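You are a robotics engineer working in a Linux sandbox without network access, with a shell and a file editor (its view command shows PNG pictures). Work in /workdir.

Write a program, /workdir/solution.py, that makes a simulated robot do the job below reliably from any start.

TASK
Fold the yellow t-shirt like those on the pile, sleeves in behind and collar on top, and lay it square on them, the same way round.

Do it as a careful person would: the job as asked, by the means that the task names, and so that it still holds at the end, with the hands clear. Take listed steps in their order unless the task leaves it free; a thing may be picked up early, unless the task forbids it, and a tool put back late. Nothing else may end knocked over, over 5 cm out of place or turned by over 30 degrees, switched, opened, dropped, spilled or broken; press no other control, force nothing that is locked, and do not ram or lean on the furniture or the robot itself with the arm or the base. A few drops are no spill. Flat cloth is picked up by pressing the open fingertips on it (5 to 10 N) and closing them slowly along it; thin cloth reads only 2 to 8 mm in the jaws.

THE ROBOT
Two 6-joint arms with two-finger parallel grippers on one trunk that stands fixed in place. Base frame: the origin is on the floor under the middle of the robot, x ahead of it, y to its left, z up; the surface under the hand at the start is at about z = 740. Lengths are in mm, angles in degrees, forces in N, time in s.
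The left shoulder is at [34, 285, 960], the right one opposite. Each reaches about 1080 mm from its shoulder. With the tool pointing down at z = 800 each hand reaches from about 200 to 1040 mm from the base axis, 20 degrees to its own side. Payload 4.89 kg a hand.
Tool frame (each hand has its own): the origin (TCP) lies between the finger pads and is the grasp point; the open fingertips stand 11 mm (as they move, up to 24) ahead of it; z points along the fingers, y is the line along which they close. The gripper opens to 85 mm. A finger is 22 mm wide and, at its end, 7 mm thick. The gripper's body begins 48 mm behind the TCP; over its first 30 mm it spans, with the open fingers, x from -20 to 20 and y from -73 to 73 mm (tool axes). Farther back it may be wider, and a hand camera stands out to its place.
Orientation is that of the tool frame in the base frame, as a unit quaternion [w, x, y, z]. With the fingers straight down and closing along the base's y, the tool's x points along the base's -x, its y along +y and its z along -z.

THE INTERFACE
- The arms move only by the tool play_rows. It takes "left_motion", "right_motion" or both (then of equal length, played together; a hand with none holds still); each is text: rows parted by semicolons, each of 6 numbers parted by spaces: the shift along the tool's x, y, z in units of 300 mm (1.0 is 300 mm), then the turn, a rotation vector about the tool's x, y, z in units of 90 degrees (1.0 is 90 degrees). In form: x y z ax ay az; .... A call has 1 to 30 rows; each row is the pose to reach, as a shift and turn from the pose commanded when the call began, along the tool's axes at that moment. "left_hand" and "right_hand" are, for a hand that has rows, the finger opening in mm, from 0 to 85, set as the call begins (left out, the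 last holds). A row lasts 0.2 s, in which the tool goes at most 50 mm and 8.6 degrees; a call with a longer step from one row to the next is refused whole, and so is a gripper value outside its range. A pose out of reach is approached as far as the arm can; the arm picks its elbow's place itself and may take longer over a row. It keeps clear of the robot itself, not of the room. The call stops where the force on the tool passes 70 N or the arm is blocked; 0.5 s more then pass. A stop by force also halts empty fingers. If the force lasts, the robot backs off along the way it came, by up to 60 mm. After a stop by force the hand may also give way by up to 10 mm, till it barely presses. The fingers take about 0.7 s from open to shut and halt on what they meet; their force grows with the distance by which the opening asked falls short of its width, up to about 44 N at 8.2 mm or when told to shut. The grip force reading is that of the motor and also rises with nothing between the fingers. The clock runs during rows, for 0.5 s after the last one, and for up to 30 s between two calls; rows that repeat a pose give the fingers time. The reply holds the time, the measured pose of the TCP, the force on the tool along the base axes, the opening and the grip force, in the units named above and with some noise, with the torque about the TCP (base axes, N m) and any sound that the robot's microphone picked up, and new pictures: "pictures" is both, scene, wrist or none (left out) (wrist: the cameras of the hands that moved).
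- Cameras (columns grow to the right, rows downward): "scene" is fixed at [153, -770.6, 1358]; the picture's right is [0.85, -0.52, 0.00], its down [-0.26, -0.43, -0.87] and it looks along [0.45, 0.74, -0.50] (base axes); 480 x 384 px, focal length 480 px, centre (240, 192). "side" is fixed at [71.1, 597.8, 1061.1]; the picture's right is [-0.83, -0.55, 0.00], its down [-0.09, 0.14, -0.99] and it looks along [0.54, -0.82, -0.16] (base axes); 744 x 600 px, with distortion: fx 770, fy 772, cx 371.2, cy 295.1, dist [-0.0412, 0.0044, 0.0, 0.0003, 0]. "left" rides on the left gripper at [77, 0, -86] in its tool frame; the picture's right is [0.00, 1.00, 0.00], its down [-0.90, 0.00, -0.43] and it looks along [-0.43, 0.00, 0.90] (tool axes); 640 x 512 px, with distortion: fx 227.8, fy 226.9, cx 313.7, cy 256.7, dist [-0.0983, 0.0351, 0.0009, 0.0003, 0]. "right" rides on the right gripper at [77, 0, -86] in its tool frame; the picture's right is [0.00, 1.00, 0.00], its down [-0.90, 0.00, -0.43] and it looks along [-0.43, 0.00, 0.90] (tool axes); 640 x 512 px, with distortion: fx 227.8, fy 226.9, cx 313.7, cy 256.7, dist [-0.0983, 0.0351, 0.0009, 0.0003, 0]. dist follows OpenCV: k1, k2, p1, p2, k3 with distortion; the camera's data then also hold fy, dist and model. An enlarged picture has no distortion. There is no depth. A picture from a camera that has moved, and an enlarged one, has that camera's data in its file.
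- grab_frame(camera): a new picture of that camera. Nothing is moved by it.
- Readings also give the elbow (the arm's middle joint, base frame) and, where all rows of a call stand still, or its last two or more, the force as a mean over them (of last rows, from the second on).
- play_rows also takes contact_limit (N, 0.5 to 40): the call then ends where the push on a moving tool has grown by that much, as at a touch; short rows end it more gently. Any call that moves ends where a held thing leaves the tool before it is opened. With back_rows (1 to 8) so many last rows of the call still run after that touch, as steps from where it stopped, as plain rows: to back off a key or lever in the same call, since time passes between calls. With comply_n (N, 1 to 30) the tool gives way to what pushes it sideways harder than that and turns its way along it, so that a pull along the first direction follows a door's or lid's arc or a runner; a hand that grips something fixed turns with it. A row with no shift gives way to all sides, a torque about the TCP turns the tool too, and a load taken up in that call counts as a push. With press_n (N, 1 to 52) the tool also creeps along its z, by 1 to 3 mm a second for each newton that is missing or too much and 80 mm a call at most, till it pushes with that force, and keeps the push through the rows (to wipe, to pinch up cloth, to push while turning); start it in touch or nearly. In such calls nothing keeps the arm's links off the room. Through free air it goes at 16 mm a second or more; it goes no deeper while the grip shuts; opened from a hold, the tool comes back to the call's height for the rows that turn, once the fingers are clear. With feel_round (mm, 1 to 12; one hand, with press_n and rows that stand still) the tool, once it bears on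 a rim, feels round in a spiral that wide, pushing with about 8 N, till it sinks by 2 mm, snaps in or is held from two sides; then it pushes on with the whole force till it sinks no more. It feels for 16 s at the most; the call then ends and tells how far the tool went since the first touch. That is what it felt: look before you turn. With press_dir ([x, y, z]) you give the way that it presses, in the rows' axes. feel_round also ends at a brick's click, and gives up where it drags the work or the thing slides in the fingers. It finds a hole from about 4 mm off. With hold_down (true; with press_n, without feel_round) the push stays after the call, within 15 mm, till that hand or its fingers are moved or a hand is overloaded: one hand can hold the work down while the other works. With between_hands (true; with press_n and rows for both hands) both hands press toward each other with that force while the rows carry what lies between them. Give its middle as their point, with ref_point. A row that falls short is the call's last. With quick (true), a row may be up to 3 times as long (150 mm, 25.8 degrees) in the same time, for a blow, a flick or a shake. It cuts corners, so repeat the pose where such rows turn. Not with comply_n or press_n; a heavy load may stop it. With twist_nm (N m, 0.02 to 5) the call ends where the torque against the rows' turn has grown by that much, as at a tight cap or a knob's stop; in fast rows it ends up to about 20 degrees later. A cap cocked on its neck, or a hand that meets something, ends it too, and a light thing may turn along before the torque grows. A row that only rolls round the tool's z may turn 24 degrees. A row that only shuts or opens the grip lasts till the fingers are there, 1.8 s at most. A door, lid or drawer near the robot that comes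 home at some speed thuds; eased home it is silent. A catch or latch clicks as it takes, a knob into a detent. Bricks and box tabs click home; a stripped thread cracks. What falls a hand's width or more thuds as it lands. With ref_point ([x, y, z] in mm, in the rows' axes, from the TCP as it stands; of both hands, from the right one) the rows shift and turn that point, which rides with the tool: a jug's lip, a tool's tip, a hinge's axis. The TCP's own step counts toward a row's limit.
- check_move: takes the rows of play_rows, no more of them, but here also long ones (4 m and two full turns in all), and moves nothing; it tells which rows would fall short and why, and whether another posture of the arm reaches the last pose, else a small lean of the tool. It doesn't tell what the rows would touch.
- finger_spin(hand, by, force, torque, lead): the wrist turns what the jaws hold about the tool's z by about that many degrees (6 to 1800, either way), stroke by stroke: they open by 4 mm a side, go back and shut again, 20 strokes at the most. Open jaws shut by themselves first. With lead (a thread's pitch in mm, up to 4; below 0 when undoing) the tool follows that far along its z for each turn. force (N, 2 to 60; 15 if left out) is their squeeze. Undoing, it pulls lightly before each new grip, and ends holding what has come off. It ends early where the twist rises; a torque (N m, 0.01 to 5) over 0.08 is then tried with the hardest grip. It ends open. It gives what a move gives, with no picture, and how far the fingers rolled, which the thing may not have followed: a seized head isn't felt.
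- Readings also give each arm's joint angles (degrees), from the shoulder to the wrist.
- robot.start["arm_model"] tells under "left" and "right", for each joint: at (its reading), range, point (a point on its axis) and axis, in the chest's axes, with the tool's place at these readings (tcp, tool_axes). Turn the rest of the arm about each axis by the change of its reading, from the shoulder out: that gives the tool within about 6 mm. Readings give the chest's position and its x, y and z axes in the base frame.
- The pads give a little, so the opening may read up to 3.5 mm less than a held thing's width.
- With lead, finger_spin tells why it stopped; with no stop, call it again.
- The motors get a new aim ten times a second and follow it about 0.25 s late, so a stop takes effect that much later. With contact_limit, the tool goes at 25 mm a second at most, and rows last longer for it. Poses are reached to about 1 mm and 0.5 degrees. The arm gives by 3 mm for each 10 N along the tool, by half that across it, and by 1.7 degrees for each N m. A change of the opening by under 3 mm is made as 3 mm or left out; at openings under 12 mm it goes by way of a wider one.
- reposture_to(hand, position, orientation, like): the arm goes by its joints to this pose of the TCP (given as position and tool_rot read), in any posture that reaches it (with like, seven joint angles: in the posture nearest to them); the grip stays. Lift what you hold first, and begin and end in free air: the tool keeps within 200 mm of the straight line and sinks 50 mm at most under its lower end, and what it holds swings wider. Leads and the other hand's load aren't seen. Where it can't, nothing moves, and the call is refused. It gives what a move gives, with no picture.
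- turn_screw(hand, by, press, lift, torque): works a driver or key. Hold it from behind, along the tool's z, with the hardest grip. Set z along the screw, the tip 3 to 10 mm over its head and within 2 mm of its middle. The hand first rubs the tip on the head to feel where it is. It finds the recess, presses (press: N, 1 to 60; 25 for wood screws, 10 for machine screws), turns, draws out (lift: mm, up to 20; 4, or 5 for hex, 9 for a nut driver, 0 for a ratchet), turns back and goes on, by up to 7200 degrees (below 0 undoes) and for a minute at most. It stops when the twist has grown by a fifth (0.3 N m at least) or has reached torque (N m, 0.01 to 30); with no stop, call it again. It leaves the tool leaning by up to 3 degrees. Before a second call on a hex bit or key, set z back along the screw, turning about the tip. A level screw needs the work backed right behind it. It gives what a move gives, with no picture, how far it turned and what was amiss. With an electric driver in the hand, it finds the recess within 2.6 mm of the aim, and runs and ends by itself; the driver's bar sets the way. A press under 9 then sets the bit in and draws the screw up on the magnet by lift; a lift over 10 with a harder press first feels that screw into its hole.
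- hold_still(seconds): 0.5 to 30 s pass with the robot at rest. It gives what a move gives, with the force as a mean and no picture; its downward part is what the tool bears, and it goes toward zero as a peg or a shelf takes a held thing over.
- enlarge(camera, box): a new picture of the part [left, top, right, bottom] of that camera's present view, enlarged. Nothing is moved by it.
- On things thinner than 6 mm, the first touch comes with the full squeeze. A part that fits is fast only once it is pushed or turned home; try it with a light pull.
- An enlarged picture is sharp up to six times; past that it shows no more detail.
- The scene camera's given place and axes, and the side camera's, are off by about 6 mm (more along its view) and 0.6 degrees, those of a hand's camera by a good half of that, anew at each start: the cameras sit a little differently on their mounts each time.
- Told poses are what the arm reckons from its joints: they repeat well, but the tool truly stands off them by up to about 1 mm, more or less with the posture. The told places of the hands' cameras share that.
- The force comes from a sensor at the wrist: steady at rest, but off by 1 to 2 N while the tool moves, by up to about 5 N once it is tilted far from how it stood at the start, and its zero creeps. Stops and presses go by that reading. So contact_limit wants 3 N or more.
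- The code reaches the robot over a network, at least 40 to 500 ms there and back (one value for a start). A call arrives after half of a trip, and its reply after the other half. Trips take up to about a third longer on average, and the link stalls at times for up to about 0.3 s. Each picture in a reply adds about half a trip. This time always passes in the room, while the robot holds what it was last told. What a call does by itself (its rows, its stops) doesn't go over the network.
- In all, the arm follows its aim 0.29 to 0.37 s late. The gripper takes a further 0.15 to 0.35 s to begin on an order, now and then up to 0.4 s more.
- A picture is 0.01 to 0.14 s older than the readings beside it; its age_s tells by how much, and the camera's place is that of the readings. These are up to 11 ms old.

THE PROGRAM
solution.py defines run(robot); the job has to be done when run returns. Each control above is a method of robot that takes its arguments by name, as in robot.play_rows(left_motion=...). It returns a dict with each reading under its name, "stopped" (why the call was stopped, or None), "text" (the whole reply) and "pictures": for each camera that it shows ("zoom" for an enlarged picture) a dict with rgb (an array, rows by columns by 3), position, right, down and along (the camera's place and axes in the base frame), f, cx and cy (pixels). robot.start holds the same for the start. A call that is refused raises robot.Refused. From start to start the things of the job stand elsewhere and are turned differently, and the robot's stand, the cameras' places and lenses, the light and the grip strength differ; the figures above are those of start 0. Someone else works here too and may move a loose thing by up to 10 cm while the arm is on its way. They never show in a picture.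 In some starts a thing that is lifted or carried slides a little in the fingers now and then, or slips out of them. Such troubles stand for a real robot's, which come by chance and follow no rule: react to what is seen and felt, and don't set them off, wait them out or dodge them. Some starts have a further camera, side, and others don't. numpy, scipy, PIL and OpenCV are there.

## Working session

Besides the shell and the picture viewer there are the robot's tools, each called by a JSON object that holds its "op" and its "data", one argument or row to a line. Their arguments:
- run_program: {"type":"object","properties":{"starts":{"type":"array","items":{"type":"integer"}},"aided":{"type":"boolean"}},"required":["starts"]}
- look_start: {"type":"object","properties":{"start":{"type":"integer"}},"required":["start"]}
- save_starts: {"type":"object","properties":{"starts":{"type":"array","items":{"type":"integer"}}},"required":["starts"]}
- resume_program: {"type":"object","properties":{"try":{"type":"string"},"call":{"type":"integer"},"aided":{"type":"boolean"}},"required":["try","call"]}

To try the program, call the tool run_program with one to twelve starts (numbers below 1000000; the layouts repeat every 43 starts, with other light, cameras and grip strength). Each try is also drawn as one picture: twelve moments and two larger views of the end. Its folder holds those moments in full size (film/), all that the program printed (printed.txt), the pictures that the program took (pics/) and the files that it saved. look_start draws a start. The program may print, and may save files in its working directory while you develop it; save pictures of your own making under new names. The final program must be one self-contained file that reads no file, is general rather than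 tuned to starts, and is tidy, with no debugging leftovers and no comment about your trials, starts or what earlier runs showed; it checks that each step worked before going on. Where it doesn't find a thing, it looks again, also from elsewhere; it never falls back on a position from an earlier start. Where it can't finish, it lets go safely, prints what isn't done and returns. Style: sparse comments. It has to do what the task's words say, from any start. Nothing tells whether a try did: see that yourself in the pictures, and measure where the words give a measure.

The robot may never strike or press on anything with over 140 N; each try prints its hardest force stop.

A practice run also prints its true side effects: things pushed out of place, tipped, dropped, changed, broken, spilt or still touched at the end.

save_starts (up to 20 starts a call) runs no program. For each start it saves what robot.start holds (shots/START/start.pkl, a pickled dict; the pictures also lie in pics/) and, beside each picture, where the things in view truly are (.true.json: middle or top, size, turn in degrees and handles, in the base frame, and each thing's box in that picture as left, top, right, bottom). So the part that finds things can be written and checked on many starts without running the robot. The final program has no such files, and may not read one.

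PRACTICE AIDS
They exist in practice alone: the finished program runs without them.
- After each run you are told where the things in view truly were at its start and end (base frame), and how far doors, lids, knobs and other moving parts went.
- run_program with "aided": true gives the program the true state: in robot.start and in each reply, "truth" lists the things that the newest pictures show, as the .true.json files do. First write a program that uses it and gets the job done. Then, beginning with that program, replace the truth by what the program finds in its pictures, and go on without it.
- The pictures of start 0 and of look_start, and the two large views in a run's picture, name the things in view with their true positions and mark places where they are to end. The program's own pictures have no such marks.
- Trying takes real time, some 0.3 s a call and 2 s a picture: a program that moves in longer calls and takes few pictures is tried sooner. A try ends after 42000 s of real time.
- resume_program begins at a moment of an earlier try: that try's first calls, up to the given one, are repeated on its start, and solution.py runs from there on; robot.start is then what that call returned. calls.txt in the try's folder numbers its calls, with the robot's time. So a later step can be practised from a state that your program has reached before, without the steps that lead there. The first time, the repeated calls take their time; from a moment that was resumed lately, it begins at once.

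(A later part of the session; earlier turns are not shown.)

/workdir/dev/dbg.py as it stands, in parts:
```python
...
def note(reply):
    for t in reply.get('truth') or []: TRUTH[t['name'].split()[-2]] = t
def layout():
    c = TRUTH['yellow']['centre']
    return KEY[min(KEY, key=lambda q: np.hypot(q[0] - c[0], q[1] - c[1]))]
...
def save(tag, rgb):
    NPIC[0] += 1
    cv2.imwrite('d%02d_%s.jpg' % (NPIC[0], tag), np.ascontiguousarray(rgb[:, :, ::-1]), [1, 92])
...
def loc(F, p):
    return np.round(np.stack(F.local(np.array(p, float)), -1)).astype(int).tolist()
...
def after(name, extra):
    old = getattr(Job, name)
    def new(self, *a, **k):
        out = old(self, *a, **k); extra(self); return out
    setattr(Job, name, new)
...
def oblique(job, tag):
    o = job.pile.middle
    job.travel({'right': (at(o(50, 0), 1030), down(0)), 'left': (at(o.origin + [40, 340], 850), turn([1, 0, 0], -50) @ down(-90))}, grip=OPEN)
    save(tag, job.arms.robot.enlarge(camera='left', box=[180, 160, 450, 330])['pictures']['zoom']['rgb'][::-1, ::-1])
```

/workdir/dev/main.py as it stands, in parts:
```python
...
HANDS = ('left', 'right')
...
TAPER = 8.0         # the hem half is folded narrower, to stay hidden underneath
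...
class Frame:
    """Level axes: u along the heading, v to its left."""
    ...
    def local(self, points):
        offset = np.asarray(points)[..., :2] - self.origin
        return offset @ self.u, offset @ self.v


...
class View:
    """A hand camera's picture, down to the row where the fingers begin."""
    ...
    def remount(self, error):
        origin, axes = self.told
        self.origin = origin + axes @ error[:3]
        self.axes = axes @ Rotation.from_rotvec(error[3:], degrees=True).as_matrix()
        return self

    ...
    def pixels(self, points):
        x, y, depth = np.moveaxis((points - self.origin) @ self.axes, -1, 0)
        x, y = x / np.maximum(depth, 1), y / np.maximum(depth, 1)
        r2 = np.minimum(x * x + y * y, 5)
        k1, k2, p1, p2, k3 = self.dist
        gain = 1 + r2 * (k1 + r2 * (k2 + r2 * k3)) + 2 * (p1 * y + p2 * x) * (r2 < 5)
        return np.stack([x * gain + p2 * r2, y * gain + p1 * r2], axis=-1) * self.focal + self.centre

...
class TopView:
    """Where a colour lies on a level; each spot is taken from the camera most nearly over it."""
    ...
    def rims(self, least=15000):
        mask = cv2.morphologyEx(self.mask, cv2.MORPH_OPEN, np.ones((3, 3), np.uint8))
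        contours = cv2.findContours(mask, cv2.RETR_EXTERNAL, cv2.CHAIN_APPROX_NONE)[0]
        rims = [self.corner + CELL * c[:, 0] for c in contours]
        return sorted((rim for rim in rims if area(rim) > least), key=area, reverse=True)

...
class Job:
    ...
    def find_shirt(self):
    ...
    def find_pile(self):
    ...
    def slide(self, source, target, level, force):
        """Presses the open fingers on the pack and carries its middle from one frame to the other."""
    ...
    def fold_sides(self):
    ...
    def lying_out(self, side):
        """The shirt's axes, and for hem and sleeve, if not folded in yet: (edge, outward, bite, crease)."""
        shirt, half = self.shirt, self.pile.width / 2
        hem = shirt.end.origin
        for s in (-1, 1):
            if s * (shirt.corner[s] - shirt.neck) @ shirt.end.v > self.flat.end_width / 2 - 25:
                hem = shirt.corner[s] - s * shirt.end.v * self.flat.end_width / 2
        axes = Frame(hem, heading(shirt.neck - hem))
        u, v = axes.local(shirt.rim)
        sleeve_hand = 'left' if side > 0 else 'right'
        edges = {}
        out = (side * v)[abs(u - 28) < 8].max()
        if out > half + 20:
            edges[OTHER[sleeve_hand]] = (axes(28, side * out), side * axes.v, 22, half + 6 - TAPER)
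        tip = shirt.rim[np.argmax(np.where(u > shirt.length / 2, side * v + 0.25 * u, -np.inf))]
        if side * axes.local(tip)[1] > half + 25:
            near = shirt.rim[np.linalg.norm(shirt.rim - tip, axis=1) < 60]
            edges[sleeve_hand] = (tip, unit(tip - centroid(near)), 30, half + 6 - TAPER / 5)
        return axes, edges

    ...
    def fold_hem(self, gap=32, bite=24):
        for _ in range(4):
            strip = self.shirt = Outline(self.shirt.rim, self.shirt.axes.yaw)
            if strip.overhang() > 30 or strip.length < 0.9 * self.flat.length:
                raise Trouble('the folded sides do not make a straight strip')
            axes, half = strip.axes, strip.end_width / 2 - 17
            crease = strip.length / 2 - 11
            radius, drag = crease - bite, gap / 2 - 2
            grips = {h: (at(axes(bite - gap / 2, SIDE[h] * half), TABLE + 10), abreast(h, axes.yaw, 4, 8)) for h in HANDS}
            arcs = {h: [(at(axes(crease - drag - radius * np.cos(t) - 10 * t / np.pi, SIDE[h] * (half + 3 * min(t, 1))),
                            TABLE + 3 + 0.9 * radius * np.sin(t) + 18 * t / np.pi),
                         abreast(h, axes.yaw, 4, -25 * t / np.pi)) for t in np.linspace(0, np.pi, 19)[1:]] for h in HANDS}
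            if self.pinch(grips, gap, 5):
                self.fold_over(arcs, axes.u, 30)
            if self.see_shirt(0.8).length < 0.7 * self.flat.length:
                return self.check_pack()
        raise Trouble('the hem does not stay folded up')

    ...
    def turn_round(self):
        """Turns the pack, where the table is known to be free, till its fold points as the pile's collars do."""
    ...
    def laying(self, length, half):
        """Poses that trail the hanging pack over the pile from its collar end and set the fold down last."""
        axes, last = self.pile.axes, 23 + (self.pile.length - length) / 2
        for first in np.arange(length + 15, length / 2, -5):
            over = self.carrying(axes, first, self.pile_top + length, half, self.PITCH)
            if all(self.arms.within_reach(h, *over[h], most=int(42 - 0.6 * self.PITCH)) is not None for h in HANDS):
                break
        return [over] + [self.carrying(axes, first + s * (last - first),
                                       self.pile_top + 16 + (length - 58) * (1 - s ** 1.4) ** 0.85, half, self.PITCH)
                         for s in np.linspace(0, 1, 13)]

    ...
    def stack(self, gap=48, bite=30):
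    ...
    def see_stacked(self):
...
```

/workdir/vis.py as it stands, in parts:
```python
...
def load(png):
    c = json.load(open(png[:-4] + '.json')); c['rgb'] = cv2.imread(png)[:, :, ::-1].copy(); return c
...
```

```bash
cd /workdir && for d in runs/009_*; do echo "== $d"; grep -vE "^  [a-z]" $d/printed.txt | cut -c1-220 | grep -v '^ *$'; done
```

```text
== runs/009_start0
MOUNTS {'left': [-0.84, 0.7, -2.81, 0.16, -0.16, -0.36], 'right': [2.38, 1.34, 4.73, 0.36, -0.1, 0.11]}
SEEN origin [ 263.6 -112.4] yaw -3.8 endyaw -0.1 L 447.9 W 331.9 endW 330.7 over 92.0 neck [448, -1] real 18
   TRUE SEEN corners [[1, 167], [1, -166], [348, -252], [347, 253]] own [[1, -166], [1, 167], [347, 253], [348, -252]] [742, 742, 743, 743] neck [435, 0] top 748.0 1.0
PILE [ 361.1 -544.7] yaw -30.8 L 216.1 W 175.8 top 782.2 ERR [-2, 0] 1.2
  <lambda> t=30.0  | l p=[488, -48, 1000] F=[2, 1, 1] o=4.8 g=0.0 tilt=14 | r p=[418, -165, 1000] F=[1, -1, 0] o=5.4 g=0.0 tilt=4
  <lambda> t=33.4  | l p=[504, -550, 1019] F=[3, -1, 2] o=4.8 g=0.0 tilt=51 | r p=[432, -669, 1019] F=[0, 0, 1] o=5.4 g=0.0 tilt=3
OVER first [126, 0] miss [np.float64(1.0), np.float64(2.0)]
  <lambda> t=37.2  | l p=[321, -440, 810] F=[3, 0, 0] o=4.8 g=0.1 tilt=29 | r p=[248, -558, 810] F=[2, 0, 0] o=5.4 g=0.1 tilt=27
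LAID miss [np.float64(1.0), np.float64(1.0)]
== runs/009_start10
MOUNTS {'left': [1.58, -0.09, 2.83, -0.08, 0.21, -0.39], 'right': [2.26, -1.56, 2.12, 0.29, 0.46, 0.07]}
SEEN origin [ 304.5 -146.3] yaw -8.0 endyaw 0.3 L 445.7 W 330.9 endW 328.3 over 92.9 neck [446, 1] real 17
   TRUE SEEN corners [[0, -166], [347, -251], [344, 254], [-2, 167]] own [[0, -166], [-2, 167], [344, 254], [347, -251]] [742, 742, 743, 743] neck [434, 2] top 748.0 1.0
PILE [ 515.9 -609.7] yaw 19.9 L 217.0 W 176.8 top 780.4 ERR [0, -1] 0.9
  <lambda> t=29.4  | l p=[463, -126, 1000] F=[0, 0, 0] o=4.4 g=0.0 tilt=14 | r p=[510, -255, 1001] F=[0, -1, 0] o=4.4 g=0.0 tilt=4
  <lambda> t=32.6  | l p=[614, -501, 1018] F=[0, -2, 0] o=4.4 g=0.0 tilt=52 | r p=[662, -631, 1015] F=[0, 0, -1] o=4.4 g=0.1 tilt=4
OVER first [130, 0] miss [np.float64(2.0), np.float64(2.0)]
  <lambda> t=36.5  | l p=[410, -576, 808] F=[0, -1, 0] o=4.4 g=0.0 tilt=39 | r p=[455, -704, 808] F=[0, 0, 0] o=4.4 g=0.1 tilt=3
LAID miss [np.float64(2.0), np.float64(1.0)]
== runs/009_start11
MOUNTS {'left': [-0.84, 2.91, -7.75, 0.07, 0.16, -0.31], 'right': [4.85, -3.89, -5.47, -0.06, 0.18, 0.42]}
SEEN origin [295.1  -3.4] yaw -11.5 endyaw -0.1 L 444.8 W 330.1 endW 328.6 over 91.1 neck [445, 0] real 16
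   TRUE SEEN corners [[-1, -165], [342, -251], [347, 253], [-1, 168]] own [[-1, -165], [-1, 168], [347, 253], [342, -251]] [742, 742, 743, 741] neck [434, 0] top 749.0 1.0
PILE [ 522.9 -504. ] yaw -17.3 L 215.5 W 175.4 top 783.9 ERR [-1, 1] 0.7
  <lambda> t=28.5  | l p=[495, 30, 1001] F=[0, 0, 0] o=5.3 g=0.1 tilt=15 | r p=[454, -102, 1000] F=[0, 0, 0] o=5.3 g=0.0 tilt=4
  <lambda> t=32.2  | l p=[650, -472, 1019] F=[-2, 1, 0] o=5.3 g=0.1 tilt=51 | r p=[608, -603, 1020] F=[0, 1, 0] o=5.3 g=0.1 tilt=4
OVER first [111, 0] miss [np.float64(1.0), np.float64(1.0)]
  <lambda> t=36.1  | l p=[459, -412, 812] F=[-1, -1, -1] o=5.3 g=0.0 tilt=15 | r p=[417, -544, 812] F=[0, 0, 0] o=5.3 g=0.0 tilt=4
LAID miss [np.float64(0.0), np.float64(1.0)]
== runs/009_start15
MOUNTS {'left': [-1.15, 3.41, 2.63, -0.04, -0.05, -0.62], 'right': [-2.51, -0.09, 3.61, 0.2, 0.25, 0.03]}
SEEN origin [468.7 133.6] yaw -5.3 endyaw 0.1 L 443.2 W 328.8 endW 327.2 over 92.5 neck [443, 0] real 17
   TRUE SEEN corners [[-1, -166], [345, -252], [345, 252], [-2, 166]] own [[-1, -166], [-2, 166], [345, 252], [345, -252]] [742, 742, 743, 743] neck [433, 0] top 748.0 1.0
PILE [ 540.1 -355.8] yaw -12.6 L 215.8 W 175.9 top 781.2 ERR [-1, 0] 0.4
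  <lambda> t=30.2  | l p=[665, 189, 1000] F=[1, -1, -1] o=4.8 g=0.1 tilt=14 | r p=[636, 55, 999] F=[0, 0, 0] o=4.4 g=0.1 tilt=4
  <lambda> t=33.8  | l p=[683, -317, 1016] F=[0, 0, 0] o=4.8 g=0.0 tilt=27 | r p=[651, -452, 1020] F=[0, 0, 1] o=4.4 g=0.1 tilt=3
OVER first [131, 0] miss [np.float64(1.0), np.float64(3.0)]
  <lambda> t=38.1  | l p=[469, -269, 809] F=[0, -1, 0] o=4.8 g=0.1 tilt=15 | r p=[438, -403, 811] F=[0, 0, 0] o=4.4 g=0.1 tilt=4
LAID miss [np.float64(1.0), np.float64(2.0)]
== runs/009_start16
MOUNTS {'left': [0.18, 2.18, 1.16, -0.42, 0.21, -0.48], 'right': [3.06, 1.41, 7.68, 0.05, 0.13, 0.17]}
SEEN origin [334.5 -55.9] yaw -3.2 endyaw 0.4 L 444.4 W 329.2 endW 326.9 over 90.8 neck [444, 1] real 15
   TRUE SEEN corners [[1, 167], [-1, -165], [344, -254], [348, 251]] own [[-1, -165], [1, 167], [348, 251], [344, -254]] [742, 742, 743, 743] neck [434, -2] top 748.0 1.0
PILE [ 364.  -428.4] yaw 2.1 L 214.3 W 176.3 top 780.5 ERR [-1, 1] 1.1
  <lambda> t=28.4  | l p=[514, -1, 1000] F=[0, 0, 0] o=4.9 g=0.0 tilt=14 | r p=[518, -138, 1001] F=[1, 0, 0] o=5.5 g=0.1 tilt=4
  <lambda> t=31.8  | l p=[495, -353, 1018] F=[0, 0, 0] o=4.9 g=0.1 tilt=15 | r p=[499, -492, 1017] F=[0, 0, 0] o=5.5 g=0.1 tilt=3
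OVER first [132, 0] miss [np.float64(3.0), np.float64(1.0)]
  <lambda> t=36.8  | l p=[273, -363, 807] F=[2, 2, -1] o=4.9 g=0.0 tilt=41 | r p=[278, -501, 808] F=[-1, -2, 1] o=5.5 g=0.1 tilt=39
LAID miss [np.float64(2.0), np.float64(1.0)]
== runs/009_start22
MOUNTS {'left': [-0.43, 3.1, -3.88, 0.29, 0.19, -0.0], 'right': [-1.49, -2.13, 2.3, 0.11, 0.41, 0.13]}
SEEN origin [409.  135.3] yaw 21.1 endyaw 0.3 L 445.7 W 329.8 endW 328.0 over 92.1 neck [446, 0] real 16
   TRUE SEEN corners [[-1, 166], [-1, -166], [345, -253], [346, 252]] own [[-1, -166], [-1, 166], [346, 252], [345, -253]] [742, 742, 743, 743] neck [433, 0] top 748.0 1.0
PILE [ 615.3 -326.7] yaw -2.2 L 215.3 W 176.3 top 782.3 ERR [-1, 0] 0.8
  <lambda> t=34.1  | l p=[580, 286, 1000] F=[0, 1, 1] o=5.5 g=0.0 tilt=14 | r p=[574, 148, 1001] F=[0, 0, 0] o=4.8 g=0.0 tilt=3
  <lambda> t=38.3  | l p=[749, -262, 1017] F=[0, 1, 2] o=5.5 g=0.1 tilt=28 | r p=[746, -399, 1017] F=[0, 0, 1] o=4.8 g=0.1 tilt=4
OVER first [131, 0] miss [np.float64(1.0), np.float64(3.0)]
  <lambda> t=43.0  | l p=[529, -254, 810] F=[0, 1, 1] o=5.5 g=0.1 tilt=15 | r p=[524, -394, 809] F=[0, 1, 0] o=4.8 g=0.1 tilt=3
LAID miss [np.float64(0.0), np.float64(2.0)]
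== runs/009_start23
MOUNTS {'left': [3.42, 4.1, -1.37, 0.03, -0.21, -0.26], 'right': [0.23, -4.73, -0.21, -0.1, 0.23, -0.07]}
SEEN origin [323.8  13.8] yaw 7.7 endyaw -0.3 L 445.5 W 331.3 endW 328.1 over 92.4 neck [446, 0] real 15
   TRUE SEEN corners [[0, 167], [0, -166], [345, -252], [346, 252]] own [[0, -166], [0, 167], [346, 252], [345, -252]] [742, 742, 743, 743] neck [434, 0] top 748.0 1.0
PILE [ 455.7 -340.1] yaw 24.2 L 216.6 W 177.6 top 782.9 ERR [-1, -1] 1.2
  <lambda> t=25.5  | l p=[480, 90, 1000] F=[1, -1, 0] o=4.0 g=0.1 tilt=15 | r p=[537, -36, 999] F=[0, -1, 0] o=4.8 g=0.1 tilt=3
  <lambda> t=28.7  | l p=[547, -223, 1019] F=[0, 0, 0] o=4.0 g=0.0 tilt=15 | r p=[603, -350, 1019] F=[0, 0, 0] o=4.8 g=0.1 tilt=4
OVER first [131, 0] miss [np.float64(1.0), np.float64(1.0)]
  <lambda> t=33.4  | l p=[345, -313, 810] F=[0, 0, 1] o=4.0 g=0.0 tilt=20 | r p=[404, -439, 810] F=[0, -1, 0] o=4.8 g=0.1 tilt=14
LAID miss [np.float64(2.0), np.float64(1.0)]
== runs/009_start26
MOUNTS {'left': [-0.65, 3.79, -0.01, 0.3, 0.18, -0.17], 'right': [1.76, 5.44, 5.16, -0.08, -0.09, 0.22]}
SEEN origin [355.7 -42. ] yaw 2.5 endyaw 0.4 L 445.9 W 330.3 endW 329.3 over 91.9 neck [446, -1] real 15
   TRUE SEEN corners [[1, -167], [348, -251], [346, 253], [-1, 166]] own [[1, -167], [-1, 166], [346, 253], [348, -251]] [742, 742, 743, 743] neck [435, 1] top 749.0 1.0
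PILE [ 647.5 -447.4] yaw -25.4 L 216.6 W 176.2 top 781.5 ERR [-1, 1] 0.6
  <lambda> t=26.3  | l p=[571, 47, 1000] F=[0, 1, 1] o=4.0 g=0.0 tilt=15 | r p=[512, -78, 1000] F=[1, -1, 0] o=4.4 g=0.1 tilt=3
  <lambda> t=30.2  | l p=[723, -407, 1019] F=[-1, 0, 0] o=4.0 g=0.0 tilt=48 | r p=[666, -531, 1015] F=[0, 0, 0] o=4.4 g=0.0 tilt=4
OVER first [51, 0] miss [np.float64(2.0), np.float64(3.0)]
  <lambda> t=34.4  | l p=[596, -348, 808] F=[0, 0, 0] o=4.0 g=0.0 tilt=17 | r p=[536, -471, 811] F=[0, 0, 0] o=4.4 g=0.1 tilt=3
LAID miss [np.float64(2.0), np.float64(2.0)]
== runs/009_start28
MOUNTS {'left': [2.28, 3.1, 1.73, 0.15, 0.23, 0.01], 'right': [-0.71, 0.33, 7.66, 0.21, -0.24, -0.04]}
SEEN origin [405.6 -67. ] yaw 16.3 endyaw -0.1 L 443.8 W 329.7 endW 327.3 over 93.0 neck [444, 0] real 15
   TRUE SEEN corners [[-3, 167], [-3, -166], [344, -252], [344, 253]] own [[-3, -166], [-3, 167], [344, 253], [344, -252]] [742, 742, 743, 743] neck [432, 0] top 748.0 1.0
PILE [ 410.7 -459.8] yaw 0.0 L 214.5 W 176.2 top 782.4 ERR [0, 0] 1.0
  <lambda> t=27.8  | l p=[579, 64, 1001] F=[0, 0, 0] o=4.4 g=0.0 tilt=14 | r p=[580, -73, 1000] F=[0, 0, 0] o=5.5 g=0.0 tilt=4
  <lambda> t=30.9  | l p=[541, -391, 1019] F=[-1, 0, 0] o=4.4 g=0.1 tilt=22 | r p=[542, -529, 1018] F=[0, 0, 0] o=5.5 g=0.0 tilt=4
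OVER first [132, 0] miss [np.float64(1.0), np.float64(1.0)]
  <lambda> t=34.8  | l p=[322, -391, 810] F=[-1, 0, 0] o=4.4 g=0.0 tilt=26 | r p=[322, -529, 810] F=[1, 1, 1] o=5.5 g=0.1 tilt=22
LAID miss [np.float64(1.0), np.float64(1.0)]
== runs/009_start4
MOUNTS {'left': [-2.31, 7.92, 4.36, 0.06, -0.04, 0.24], 'right': [2.19, 5.5, -6.5, -0.12, -0.42, 0.3]}
SEEN origin [316.7 -63.9] yaw 5.8 endyaw 0.2 L 444.9 W 331.2 endW 327.4 over 91.2 neck [445, 2] real 17
   TRUE SEEN corners [[-2, 166], [-1, -167], [346, -252], [344, 253]] own [[-1, -167], [-2, 166], [344, 253], [346, -252]] [742, 742, 743, 743] neck [433, 2] top 748.0 1.0
PILE [ 403.5 -566.1] yaw -6.2 L 214.1 W 175.5 top 782.2 ERR [0, 0] 0.8
  <lambda> t=30.2  | l p=[505, 32, 1000] F=[0, 0, 0] o=4.3 g=0.1 tilt=14 | r p=[490, -106, 1000] F=[0, 0, 0] o=4.3 g=0.1 tilt=4
  <lambda> t=34.0  | l p=[543, -511, 1018] F=[1, 0, 0] o=4.3 g=0.1 tilt=45 | r p=[528, -650, 1019] F=[0, 0, 0] o=4.3 g=0.1 tilt=4
OVER first [132, 0] miss [np.float64(1.0), np.float64(2.0)]
  <lambda> t=38.0  | l p=[324, -487, 810] F=[0, -1, 0] o=4.3 g=0.0 tilt=28 | r p=[307, -626, 810] F=[0, 0, 0] o=4.3 g=0.1 tilt=22
LAID miss [np.float64(1.0), np.float64(1.0)]
== runs/009_start5
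MOUNTS {'left': [3.7, 3.34, 3.1, 0.16, 0.22, -0.01], 'right': [1.66, 1.91, 3.3, 0.15, 0.16, 0.05]}
SEEN origin [478.8 -46.3] yaw 27.2 endyaw -0.2 L 445.0 W 330.5 endW 328.7 over 91.7 neck [445, 0] real 15
   TRUE SEEN corners [[-1, 166], [-2, -166], [344, -254], [346, 251]] own [[-2, -166], [-1, 166], [346, 251], [344, -254]] [742, 742, 743, 743] neck [433, -2] top 748.0 1.0
PILE [ 558.  -440.9] yaw 18.2 L 215.3 W 176.5 top 782.2 ERR [-1, 0] 1.2
  <lambda> t=29.2  | l p=[617, 109, 1000] F=[0, 0, -1] o=4.4 g=0.0 tilt=14 | r p=[661, -23, 1000] F=[1, 0, 0] o=4.4 g=0.0 tilt=3
  <lambda> t=32.0  | l p=[662, -335, 1019] F=[-1, 1, -1] o=4.4 g=0.0 tilt=25 | r p=[705, -466, 1018] F=[0, 0, 0] o=4.4 g=0.1 tilt=4
OVER first [131, 0] miss [np.float64(1.0), np.float64(1.0)]
  <lambda> t=35.9  | l p=[453, -403, 811] F=[-1, 0, -1] o=4.4 g=0.1 tilt=15 | r p=[496, -534, 810] F=[1, 0, 0] o=4.4 g=0.1 tilt=4
LAID miss [np.float64(1.0), np.float64(1.0)]
== runs/009_start7
MOUNTS {'left': [1.18, 2.5, 3.93, -0.1, 0.04, -0.02], 'right': [-1.01, -0.43, 4.02, 0.22, 0.11, 0.36]}
SEEN origin [439.8 -89.8] yaw 5.3 endyaw 0.2 L 444.6 W 330.4 endW 328.5 over 91.2 neck [445, 0] real 17
   TRUE SEEN corners [[-1, 167], [-1, -167], [345, -252], [345, 252]] own [[-1, -167], [-1, 167], [345, 252], [345, -252]] [742, 742, 743, 743] neck [433, 0] top 748.0 1.0
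PILE [ 680.2 -446.3] yaw 23.9 L 217.2 W 177.4 top 780.5 ERR [0, -1] 0.9
  <lambda> t=26.9  | l p=[597, -23, 999] F=[0, -1, 0] o=5.9 g=0.1 tilt=15 | r p=[653, -148, 1001] F=[1, -1, 0] o=5.9 g=0.1 tilt=4
  <lambda> t=29.8  | l p=[771, -330, 1015] F=[-1, -1, -1] o=5.9 g=0.2 tilt=40 | r p=[826, -458, 1017] F=[0, 0, 0] o=5.9 g=0.1 tilt=4
OVER first [130, 0] miss [np.float64(2.0), np.float64(1.0)]
  <lambda> t=33.6  | l p=[570, -420, 809] F=[0, 0, 0] o=5.9 g=0.0 tilt=19 | r p=[628, -546, 809] F=[0, 0, 0] o=5.9 g=0.0 tilt=4
LAID miss [np.float64(1.0), np.float64(1.0)]
```

```bash
cd /workdir && ls runs/009_start16/pics | grep png | tr '\n' ' ' && cat > dev/off.py <<'E'
import sys, json, re, ast
sys.path.insert(0,'/workdir/dev')
from main import *
def loadview(run, n, hand, opening=85):
    c=json.load(open(f'/workdir/runs/{run}/pics/{n:03d}_{hand}.json')); c['rgb']=cv2.imread(f'/workdir/runs/{run}/pics/{n:03d}_{hand}.png')[:,:,::-1].copy()
    m=re.search(r'MOUNTS (.*)',open(f'/workdir/runs/{run}/printed.txt').read())
    v=View(hand,{'pictures':{hand:c},hand+'_opening':opening}); v.rgb=c['rgb']
    return v.remount(np.array(ast.literal_eval(m.group(1))[hand])) if m else v
def orth(view,F,z,r,res=1.,rims=()):
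    U,V=np.meshgrid(np.arange(r,-r,-res),np.arange(r,-r,-res),indexing='ij')
    P=F.origin+U[...,None]*F.u+V[...,None]*F.v
    im=cv2.remap(view.rgb,view.pixels(np.dstack([P,np.full_like(U,z)])).astype('f4'),None,cv2.INTER_CUBIC)
    for rim,col in zip(rims,((255,0,0),(255,255,255),(0,255,0))):
        u,v=F.local(rim); ok=(abs(u)<r-1)&(abs(v)<r-1)
        im[np.round((r-u[ok])/res).astype(int),np.round((r-v[ok])/res).astype(int)]=col
    return im
E
python3 - <<'E'
import sys; sys.path.insert(0,'/workdir/dev')
from off import *
import glob
ims=[]
for run,c,y in (('009_start16',(365,-429),1),('009_start7',(680,-445),23),('009_start11',(524,-505),-18)):
    ns=sorted(int(f.split('/')[-1][:3]) for f in glob.glob(f'/workdir/runs/{run}/pics/*_right.png'))
    v=loadview(run,ns[-1],'right'); F=Frame(c,y)
    rim=TopView([v],View.other_colours,c,771,200).rims()[0]
    t=np.linspace(-1,1,100)[:,None]
    box=np.vstack([F(114.5*t,94.5),F(114.5*t,-94.5),F(114.5,94.5*t),F(-114.5,94.5*t)])
    ims.append(orth(v,F,771,150,.5,[rim,box]))
cv2.imwrite('/tmp/s.png',np.hstack(ims)[:,:,::-1])
E
python3 -c "
import json;print(json.load(open('/workdir/shots/16/pics/000_right.true.json')))" 2>/dev/null | cut -c1-1500 || ls shots/16 shots/16/pics
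```

```text
000_left.png 000_right.png 000_scene.png 000_side.png 001_left.png 001_right.png 002_left.png 002_right.png 003_left.png 003_right.png 005_left.png 005_right.png 006_left.png 006_right.png 008_left.png 008_right.png 009_left.png 009_right.png 011_left.png 011_right.png 014_left.png 014_right.png 019_left.png 019_right.png 022_zoom.png {'time_s': 0.0, 'things': [{'name': 'yellow t-shirt', 'centre': [566.0, -70.0, 742.0], 'corners': [[345.0, 111.0, 742.0], [324.0, -221.0, 742.0], [664.0, -329.0, 743.0], [696.0, 175.0, 743.0]], 'top_z': 748.0, 'own_corners': [[324.0, -221.0, 742.0], [345.0, 111.0, 742.0], [696.0, 175.0, 743.0], [664.0, -329.0, 743.0]], 'lies_open': 1.0, 'neck': [768.0, -82.0, 742.0], 'box': [340, -116, 838, 293]}, {'name': 'folded blue t-shirt', 'centre': [365.0, -429.0, 771.0], 'size': [189.0, 229.0, 21.0], 'yaw': -89.0, 'tilt': 0, 'foot_top_z': [761.0, 782.0], 'box': [191, -67, 352, 124]}, {'name': 'folded grey t-shirt', 'centre': [378.0, -420.0, 750.0], 'size': [189.0, 229.0, 21.0], 'yaw': -92.0, 'tilt': 0, 'foot_top_z': [738.0, 762.0], 'box': [228, -63, 356, 128]}]}
```

View /tmp/s.png

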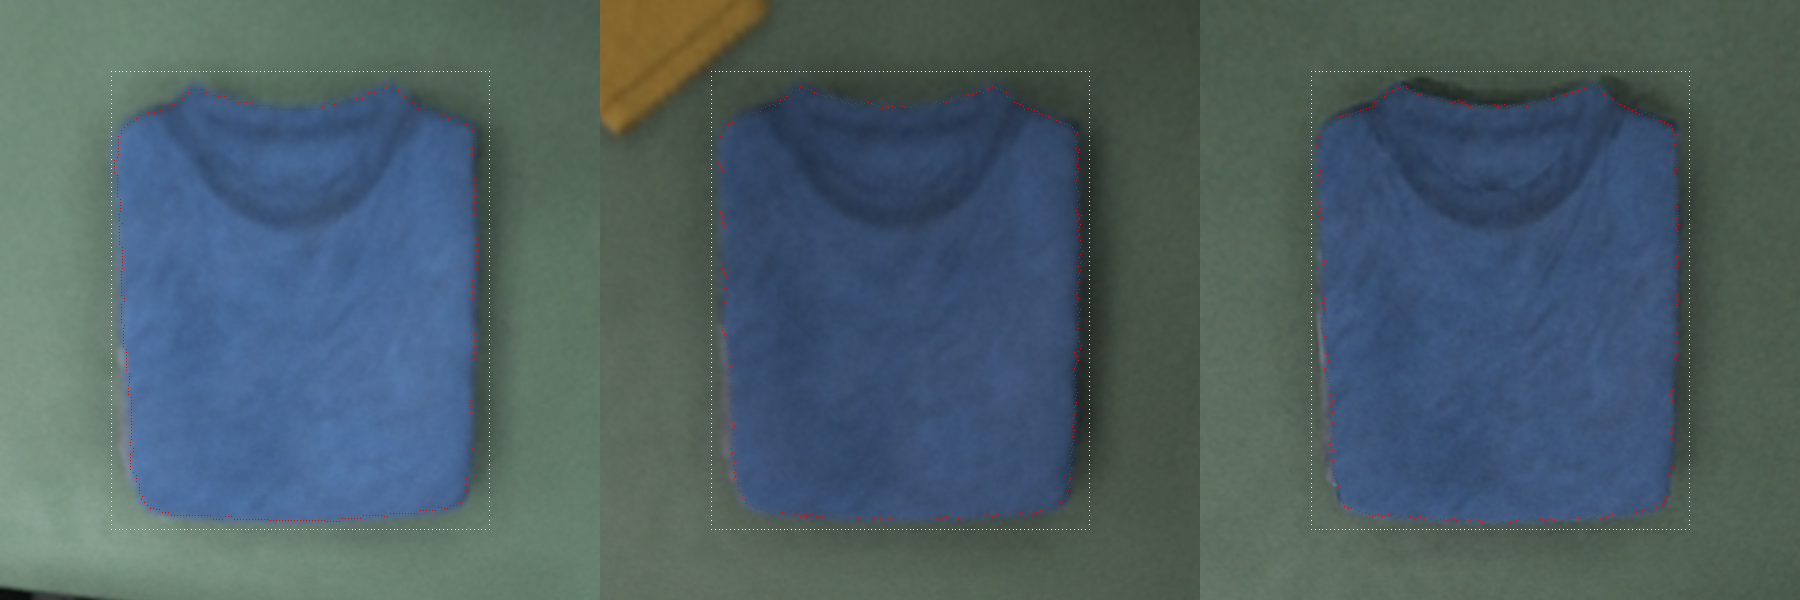

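```bash
cd /workdir/dev && python3 - <<'E'
import json,glob,re
key={}
for k in range(30):
    for f in glob.glob(f'../shots/{k}/pics/*.true.json'):
        for t in json.load(open(f))['things']:
            if t['name'].startswith('yellow'): key[tuple(int(a) for a in t['centre'][:2])]=k
s=open('dbg.py').read()
s=re.sub(r'KEY = .*','KEY = '+repr(key).replace(' ',''),s); open('dbg.py','w').write(s)
s=open('main.py').read()
s=s.replace('22, half + 6 - TAPER)','22, half + 10 - TAPER)').replace('30, half + 6 - TAPER / 5)','30, half + 10 - TAPER / 5)')
s=s.replace('crease = strip.length / 2 - 11','crease = strip.length / 2 - 9')
s=s.replace('np.arange(length + 15, length / 2, -5)','np.arange(length + 12, length / 2, -5)').replace('(length - 58)','(length - 54)')
open('main.py','w').write(s)
E
cat > x10.py <<'E'
def wrist(job):
    for h in HANDS: save('carry_' + h, job.arms.robot.grab_frame(camera=h)['pictures'][h]['rgb'])
after('carry', wrist)
VAR = {26: (8, 25, 15), 11: (8, 0, 15), 10: (8, 0, 28), 16: (8, 0, 15), 0: (12, 25, 15), 4: (12, 0, 25), 7: (4, 0, 15), 22: (8, 25, 15), 5: (12, 0, 15), 15: (4, 25, 8), 28: (12, 25, 15), 23: (8, 0, 6)}
def run(robot):
    global TAPER
    note(robot.start)
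    TAPER, Job.PITCH, Job.LEAN['left'] = VAR[layout()]
    print('VARIANT', layout(), VAR[layout()])
    job = Job(robot)
    try:
        job.find_shirt(); job.find_pile(); job.fold_sides(); job.fold_hem(); job.turn_round(); job.stack()
        pack = job.see_stacked(); oblique(job, 'obl')
        goal = job.pile.middle
        if np.linalg.norm(pack.middle.origin - goal.origin) < 9: goal = Frame(pack.middle(12, 10), pack.middle.yaw + 5)
        print('SLIDE by', loc(pack.middle, goal.origin), goal.yaw - pack.middle.yaw)
        job.slide(pack.middle, goal, job.pile_top, 3)
        job.see_stacked()
    except Exception:
        print('FAILED', traceback.format_exc()[-900:])
    print(' ' * 3000)
E
cat main.py dbg.py x10.py > ../solution.py && cd .. && python3 -c "import solution"
```

```text
(no output)
```

{"op": "run_program", "data": {
  "starts": [0,4,7,10,11,15,16,22,26,28,5,23],
  "aided": true
}}

```text
start 0: the program ran to its end; ended at 148 s after 61 calls; force stops 0; side effects: none; picture: runs/010_start0/film.png
truly, at the start (base frame, mm): yellow t-shirt middle [496.0, -127.0, 742.0], its own corners (two of the hem, then the upper outer ends) [[254.0, -278.0, 742.0], [276.0, 54.0, 742.0], [627.0, 117.0, 743.0], [594.0, -387.0, 743.0]], the middle of its top edge [698.0, -141.0, 742.0], 100% lying open; folded blue t-shirt middle [363.0, -546.0, 771.0], turned -122.0 degrees; folded grey t-shirt middle [372.0, -543.0, 750.0], turned -124.0 degrees
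truly, at the end (base frame, mm): yellow t-shirt middle [354.0, -538.0, 793.0], its own corners (two of the hem, then the upper outer ends) [[468.0, -533.0, 788.0], [400.0, -628.0, 785.0], [411.0, -543.0, 787.0], [385.0, -603.0, 797.0]], the middle of its top edge [458.0, -594.0, 783.0], 30% lying open; folded blue t-shirt middle [361.0, -545.0, 771.0], turned -122.0 degrees; folded grey t-shirt middle [370.0, -542.0, 750.0], turned -124.0 degrees

start 4: the program ran to its end; ended at 161 s after 60 calls; force stops 0; side effects: none; picture: runs/010_start4/film.png
truly, at the start (base frame, mm): yellow t-shirt middle [546.0, -40.0, 742.0], its own corners (two of the hem, then the upper outer ends) [[333.0, -230.0, 742.0], [298.0, 101.0, 742.0], [633.0, 223.0, 743.0], [687.0, -279.0, 743.0]], the middle of its top edge [747.0, -18.0, 742.0], 100% lying open; folded blue t-shirt middle [404.0, -566.0, 771.0], turned -97.0 degrees; folded grey t-shirt middle [414.0, -569.0, 750.0], turned -99.0 degrees
truly, at the end (base frame, mm): yellow t-shirt middle [389.0, -558.0, 794.0], its own corners (two of the hem, then the upper outer ends) [[479.0, -533.0, 787.0], [468.0, -606.0, 792.0], [432.0, -505.0, 795.0], [439.0, -606.0, 797.0]], the middle of its top edge [507.0, -564.0, 783.0], 27% lying open; folded blue t-shirt middle [404.0, -566.0, 771.0], turned -97.0 degrees; folded grey t-shirt middle [414.0, -569.0, 750.0], turned -99.0 degrees

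start 7: the program ran to its end; ended at 139 s after 60 calls; force stops 0; side effects: none; picture: runs/010_start7/film.png
truly, at the start (base frame, mm): yellow t-shirt middle [669.0, -69.0, 742.0], its own corners (two of the hem, then the upper outer ends) [[454.0, -256.0, 742.0], [423.0, 76.0, 742.0], [760.0, 193.0, 743.0], [807.0, -309.0, 743.0]], the middle of its top edge [871.0, -50.0, 742.0], 100% lying open; folded blue t-shirt middle [680.0, -445.0, 771.0], turned -67.0 degrees; folded grey t-shirt middle [688.0, -435.0, 750.0], turned -70.0 degrees
truly, at the end (base frame, mm): yellow t-shirt middle [670.0, -439.0, 794.0], its own corners (two of the hem, then the upper outer ends) [[735.0, -371.0, 789.0], [774.0, -448.0, 785.0], [695.0, -381.0, 797.0], [728.0, -445.0, 794.0]], the middle of its top edge [766.0, -376.0, 783.0], 29% lying open; folded blue t-shirt middle [679.0, -445.0, 771.0], turned -67.0 degrees; folded grey t-shirt middle [688.0, -435.0, 750.0], turned -70.0 degrees

start 10: the program ran to its end; ended at 144 s after 57 calls; force stops 0; side effects: none; picture: runs/010_start10/film.png
truly, at the start (base frame, mm): yellow t-shirt middle [533.0, -178.0, 742.0], its own corners (two of the hem, then the upper outer ends) [[281.0, -311.0, 742.0], [326.0, 19.0, 742.0], [681.0, 57.0, 743.0], [613.0, -443.0, 743.0]], the middle of its top edge [734.0, -205.0, 742.0], 100% lying open; folded blue t-shirt middle [516.0, -609.0, 771.0], turned -71.0 degrees; folded grey t-shirt middle [524.0, -604.0, 750.0], turned -73.0 degrees
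truly, at the end (base frame, mm): yellow t-shirt middle [504.0, -611.0, 793.0], its own corners (two of the hem, then the upper outer ends) [[568.0, -528.0, 786.0], [610.0, -626.0, 785.0], [544.0, -561.0, 790.0], [556.0, -623.0, 795.0]], the middle of its top edge [612.0, -568.0, 783.0], 31% lying open; folded blue t-shirt middle [516.0, -609.0, 771.0], turned -71.0 degrees; folded grey t-shirt middle [524.0, -604.0, 750.0], turned -73.0 degrees

start 11: the program ran to its end; ended at 161 s after 60 calls; force stops 0; side effects: none; picture: runs/010_start11/film.png
truly, at the start (base frame, mm): yellow t-shirt middle [522.0, -49.0, 742.0], its own corners (two of the hem, then the upper outer ends) [[261.0, -165.0, 742.0], [328.0, 161.0, 742.0], [685.0, 175.0, 743.0], [580.0, -318.0, 741.0]], the middle of its top edge [720.0, -90.0, 742.0], 100% lying open; folded blue t-shirt middle [524.0, -505.0, 771.0], turned -108.0 degrees; folded grey t-shirt middle [534.0, -505.0, 750.0], turned -110.0 degrees
truly, at the end (base frame, mm): yellow t-shirt middle [513.0, -499.0, 794.0], its own corners (two of the hem, then the upper outer ends) [[621.0, -476.0, 787.0], [588.0, -573.0, 786.0], [557.0, -476.0, 793.0], [546.0, -556.0, 796.0]], the middle of its top edge [625.0, -524.0, 783.0], 28% lying open; folded blue t-shirt middle [524.0, -505.0, 771.0], turned -108.0 degrees; folded grey t-shirt middle [534.0, -505.0, 750.0], turned -110.0 degrees

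start 15: the program ran to its end; ended at 163 s after 60 calls; force stops 0; side effects: none; picture: runs/010_start15/film.png
truly, at the start (base frame, mm): yellow t-shirt middle [698.0, 112.0, 742.0], its own corners (two of the hem, then the upper outer ends) [[452.0, -32.0, 742.0], [482.0, 299.0, 742.0], [835.0, 353.0, 743.0], [789.0, -149.0, 743.0]], the middle of its top edge [900.0, 94.0, 742.0], 100% lying open; folded blue t-shirt middle [541.0, -356.0, 771.0], turned -103.0 degrees; folded grey t-shirt middle [551.0, -358.0, 750.0], turned -106.0 degrees
truly, at the end (base frame, mm): yellow t-shirt middle [543.0, -357.0, 794.0], its own corners (two of the hem, then the upper outer ends) [[650.0, -323.0, 788.0], [624.0, -422.0, 788.0], [592.0, -341.0, 793.0], [584.0, -408.0, 802.0]], the middle of its top edge [654.0, -383.0, 780.0], 28% lying open; folded blue t-shirt middle [541.0, -356.0, 771.0], turned -103.0 degrees; folded grey t-shirt middle [551.0, -358.0, 750.0], turned -106.0 degrees

start 16: the program ran to its end; ended at 161 s after 60 calls; force stops 0; side effects: none; picture: runs/010_start16/film.png
truly, at the start (base frame, mm): yellow t-shirt middle [566.0, -70.0, 742.0], its own corners (two of the hem, then the upper outer ends) [[324.0, -221.0, 742.0], [345.0, 111.0, 742.0], [696.0, 175.0, 743.0], [664.0, -329.0, 743.0]], the middle of its top edge [768.0, -82.0, 742.0], 100% lying open; folded blue t-shirt middle [365.0, -429.0, 771.0], turned -89.0 degrees; folded grey t-shirt middle [378.0, -420.0, 750.0], turned -92.0 degrees
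truly, at the end (base frame, mm): yellow t-shirt middle [344.0, -425.0, 793.0], its own corners (two of the hem, then the upper outer ends) [[428.0, -379.0, 786.0], [428.0, -455.0, 789.0], [394.0, -392.0, 797.0], [399.0, -464.0, 795.0]], the middle of its top edge [462.0, -412.0, 783.0], 29% lying open; folded blue t-shirt middle [365.0, -429.0, 771.0], turned -89.0 degrees; folded grey t-shirt middle [378.0, -420.0, 750.0], turned -92.0 degrees

start 22: the program ran to its end; ended at 150 s after 61 calls; force stops 0; side effects: none; picture: runs/010_start22/film.png
truly, at the start (base frame, mm): yellow t-shirt middle [625.0, 218.0, 742.0], its own corners (two of the hem, then the upper outer ends) [[468.0, -20.0, 742.0], [348.0, 290.0, 742.0], [641.0, 495.0, 743.0], [822.0, 24.0, 743.0]], the middle of its top edge [813.0, 291.0, 742.0], 100% lying open; folded blue t-shirt middle [616.0, -327.0, 771.0], turned -93.0 degrees; folded grey t-shirt middle [626.0, -329.0, 750.0], turned -95.0 degrees
truly, at the end (base frame, mm): yellow t-shirt middle [619.0, -324.0, 794.0], its own corners (two of the hem, then the upper outer ends) [[716.0, -277.0, 786.0], [707.0, -376.0, 786.0], [670.0, -286.0, 791.0], [675.0, -365.0, 798.0]], the middle of its top edge [733.0, -324.0, 781.0], 29% lying open; folded blue t-shirt middle [616.0, -327.0, 771.0], turned -93.0 degrees; folded grey t-shirt middle [626.0, -329.0, 750.0], turned -95.0 degrees

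start 26: the program ran to its end; ended at 142 s after 60 calls; force stops 0; side effects: none; picture: runs/010_start26/film.png
truly, at the start (base frame, mm): yellow t-shirt middle [588.0, -32.0, 742.0], its own corners (two of the hem, then the upper outer ends) [[364.0, -209.0, 742.0], [348.0, 124.0, 742.0], [690.0, 226.0, 743.0], [714.0, -278.0, 743.0]], the middle of its top edge [790.0, -22.0, 742.0], 100% lying open; folded blue t-shirt middle [648.0, -449.0, 771.0], turned -116.0 degrees; folded grey t-shirt middle [657.0, -445.0, 750.0], turned -119.0 degrees
truly, at the end (base frame, mm): yellow t-shirt middle [643.0, -441.0, 796.0], its own corners (two of the hem, then the upper outer ends) [[725.0, -437.0, 783.0], [694.0, -504.0, 783.0], [701.0, -422.0, 792.0], [679.0, -499.0, 809.0]], the middle of its top edge [743.0, -485.0, 784.0], 26% lying open; folded blue t-shirt middle [649.0, -449.0, 771.0], turned -116.0 degrees; folded grey t-shirt middle [657.0, -445.0, 750.0], turned -119.0 degrees

start 28: the program ran to its end; ended at 152 s after 60 calls; force stops 0; side effects: none; picture: runs/010_start28/film.png
truly, at the start (base frame, mm): yellow t-shirt middle [625.0, -3.0, 742.0], its own corners (two of the hem, then the upper outer ends) [[449.0, -227.0, 742.0], [356.0, 93.0, 742.0], [665.0, 272.0, 743.0], [806.0, -213.0, 743.0]], the middle of its top edge [820.0, 54.0, 742.0], 100% lying open; folded blue t-shirt middle [411.0, -460.0, 771.0], turned -91.0 degrees; folded grey t-shirt middle [424.0, -454.0, 750.0], turned -93.0 degrees
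truly, at the end (base frame, mm): yellow t-shirt middle [398.0, -459.0, 794.0], its own corners (two of the hem, then the upper outer ends) [[483.0, -407.0, 786.0], [480.0, -505.0, 786.0], [443.0, -423.0, 790.0], [462.0, -498.0, 798.0]], the middle of its top edge [522.0, -460.0, 783.0], 29% lying open; folded blue t-shirt middle [409.0, -460.0, 771.0], turned -91.0 degrees; folded grey t-shirt middle [421.0, -453.0, 750.0], turned -93.0 degrees

start 5: the program ran to its end; ended at 151 s after 61 calls; force stops 0; side effects: none; picture: runs/010_start5/film.png
truly, at the start (base frame, mm): yellow t-shirt middle [684.0, 58.0, 742.0], its own corners (two of the hem, then the upper outer ends) [[553.0, -195.0, 742.0], [402.0, 101.0, 742.0], [672.0, 335.0, 743.0], [901.0, -115.0, 743.0]], the middle of its top edge [865.0, 150.0, 742.0], 100% lying open; folded blue t-shirt middle [559.0, -441.0, 771.0], turned -73.0 degrees; folded grey t-shirt middle [568.0, -428.0, 750.0], turned -75.0 degrees
truly, at the end (base frame, mm): yellow t-shirt middle [553.0, -440.0, 794.0], its own corners (two of the hem, then the upper outer ends) [[627.0, -359.0, 789.0], [649.0, -458.0, 792.0], [584.0, -387.0, 791.0], [615.0, -472.0, 799.0]], the middle of its top edge [662.0, -399.0, 783.0], 28% lying open; folded blue t-shirt middle [559.0, -441.0, 771.0], turned -73.0 degrees; folded grey t-shirt middle [568.0, -428.0, 750.0], turned -75.0 degrees

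start 23: the program ran to its end; ended at 143 s after 60 calls; force stops 0; side effects: none; picture: runs/010_start23/film.png
truly, at the start (base frame, mm): yellow t-shirt middle [553.0, 45.0, 742.0], its own corners (two of the hem, then the upper outer ends) [[346.0, -151.0, 742.0], [301.0, 179.0, 742.0], [633.0, 310.0, 743.0], [700.0, -190.0, 743.0]], the middle of its top edge [754.0, 72.0, 742.0], 100% lying open; folded blue t-shirt middle [456.0, -339.0, 771.0], turned -67.0 degrees; folded grey t-shirt middle [463.0, -335.0, 750.0], turned -69.0 degrees
truly, at the end (base frame, mm): yellow t-shirt middle [440.0, -339.0, 794.0], its own corners (two of the hem, then the upper outer ends) [[504.0, -263.0, 787.0], [548.0, -337.0, 791.0], [442.0, -280.0, 790.0], [504.0, -364.0, 795.0]], the middle of its top edge [542.0, -285.0, 783.0], 28% lying open; folded blue t-shirt middle [456.0, -339.0, 771.0], turned -67.0 degrees; folded grey t-shirt middle [463.0, -335.0, 750.0], turned -69.0 degrees
```

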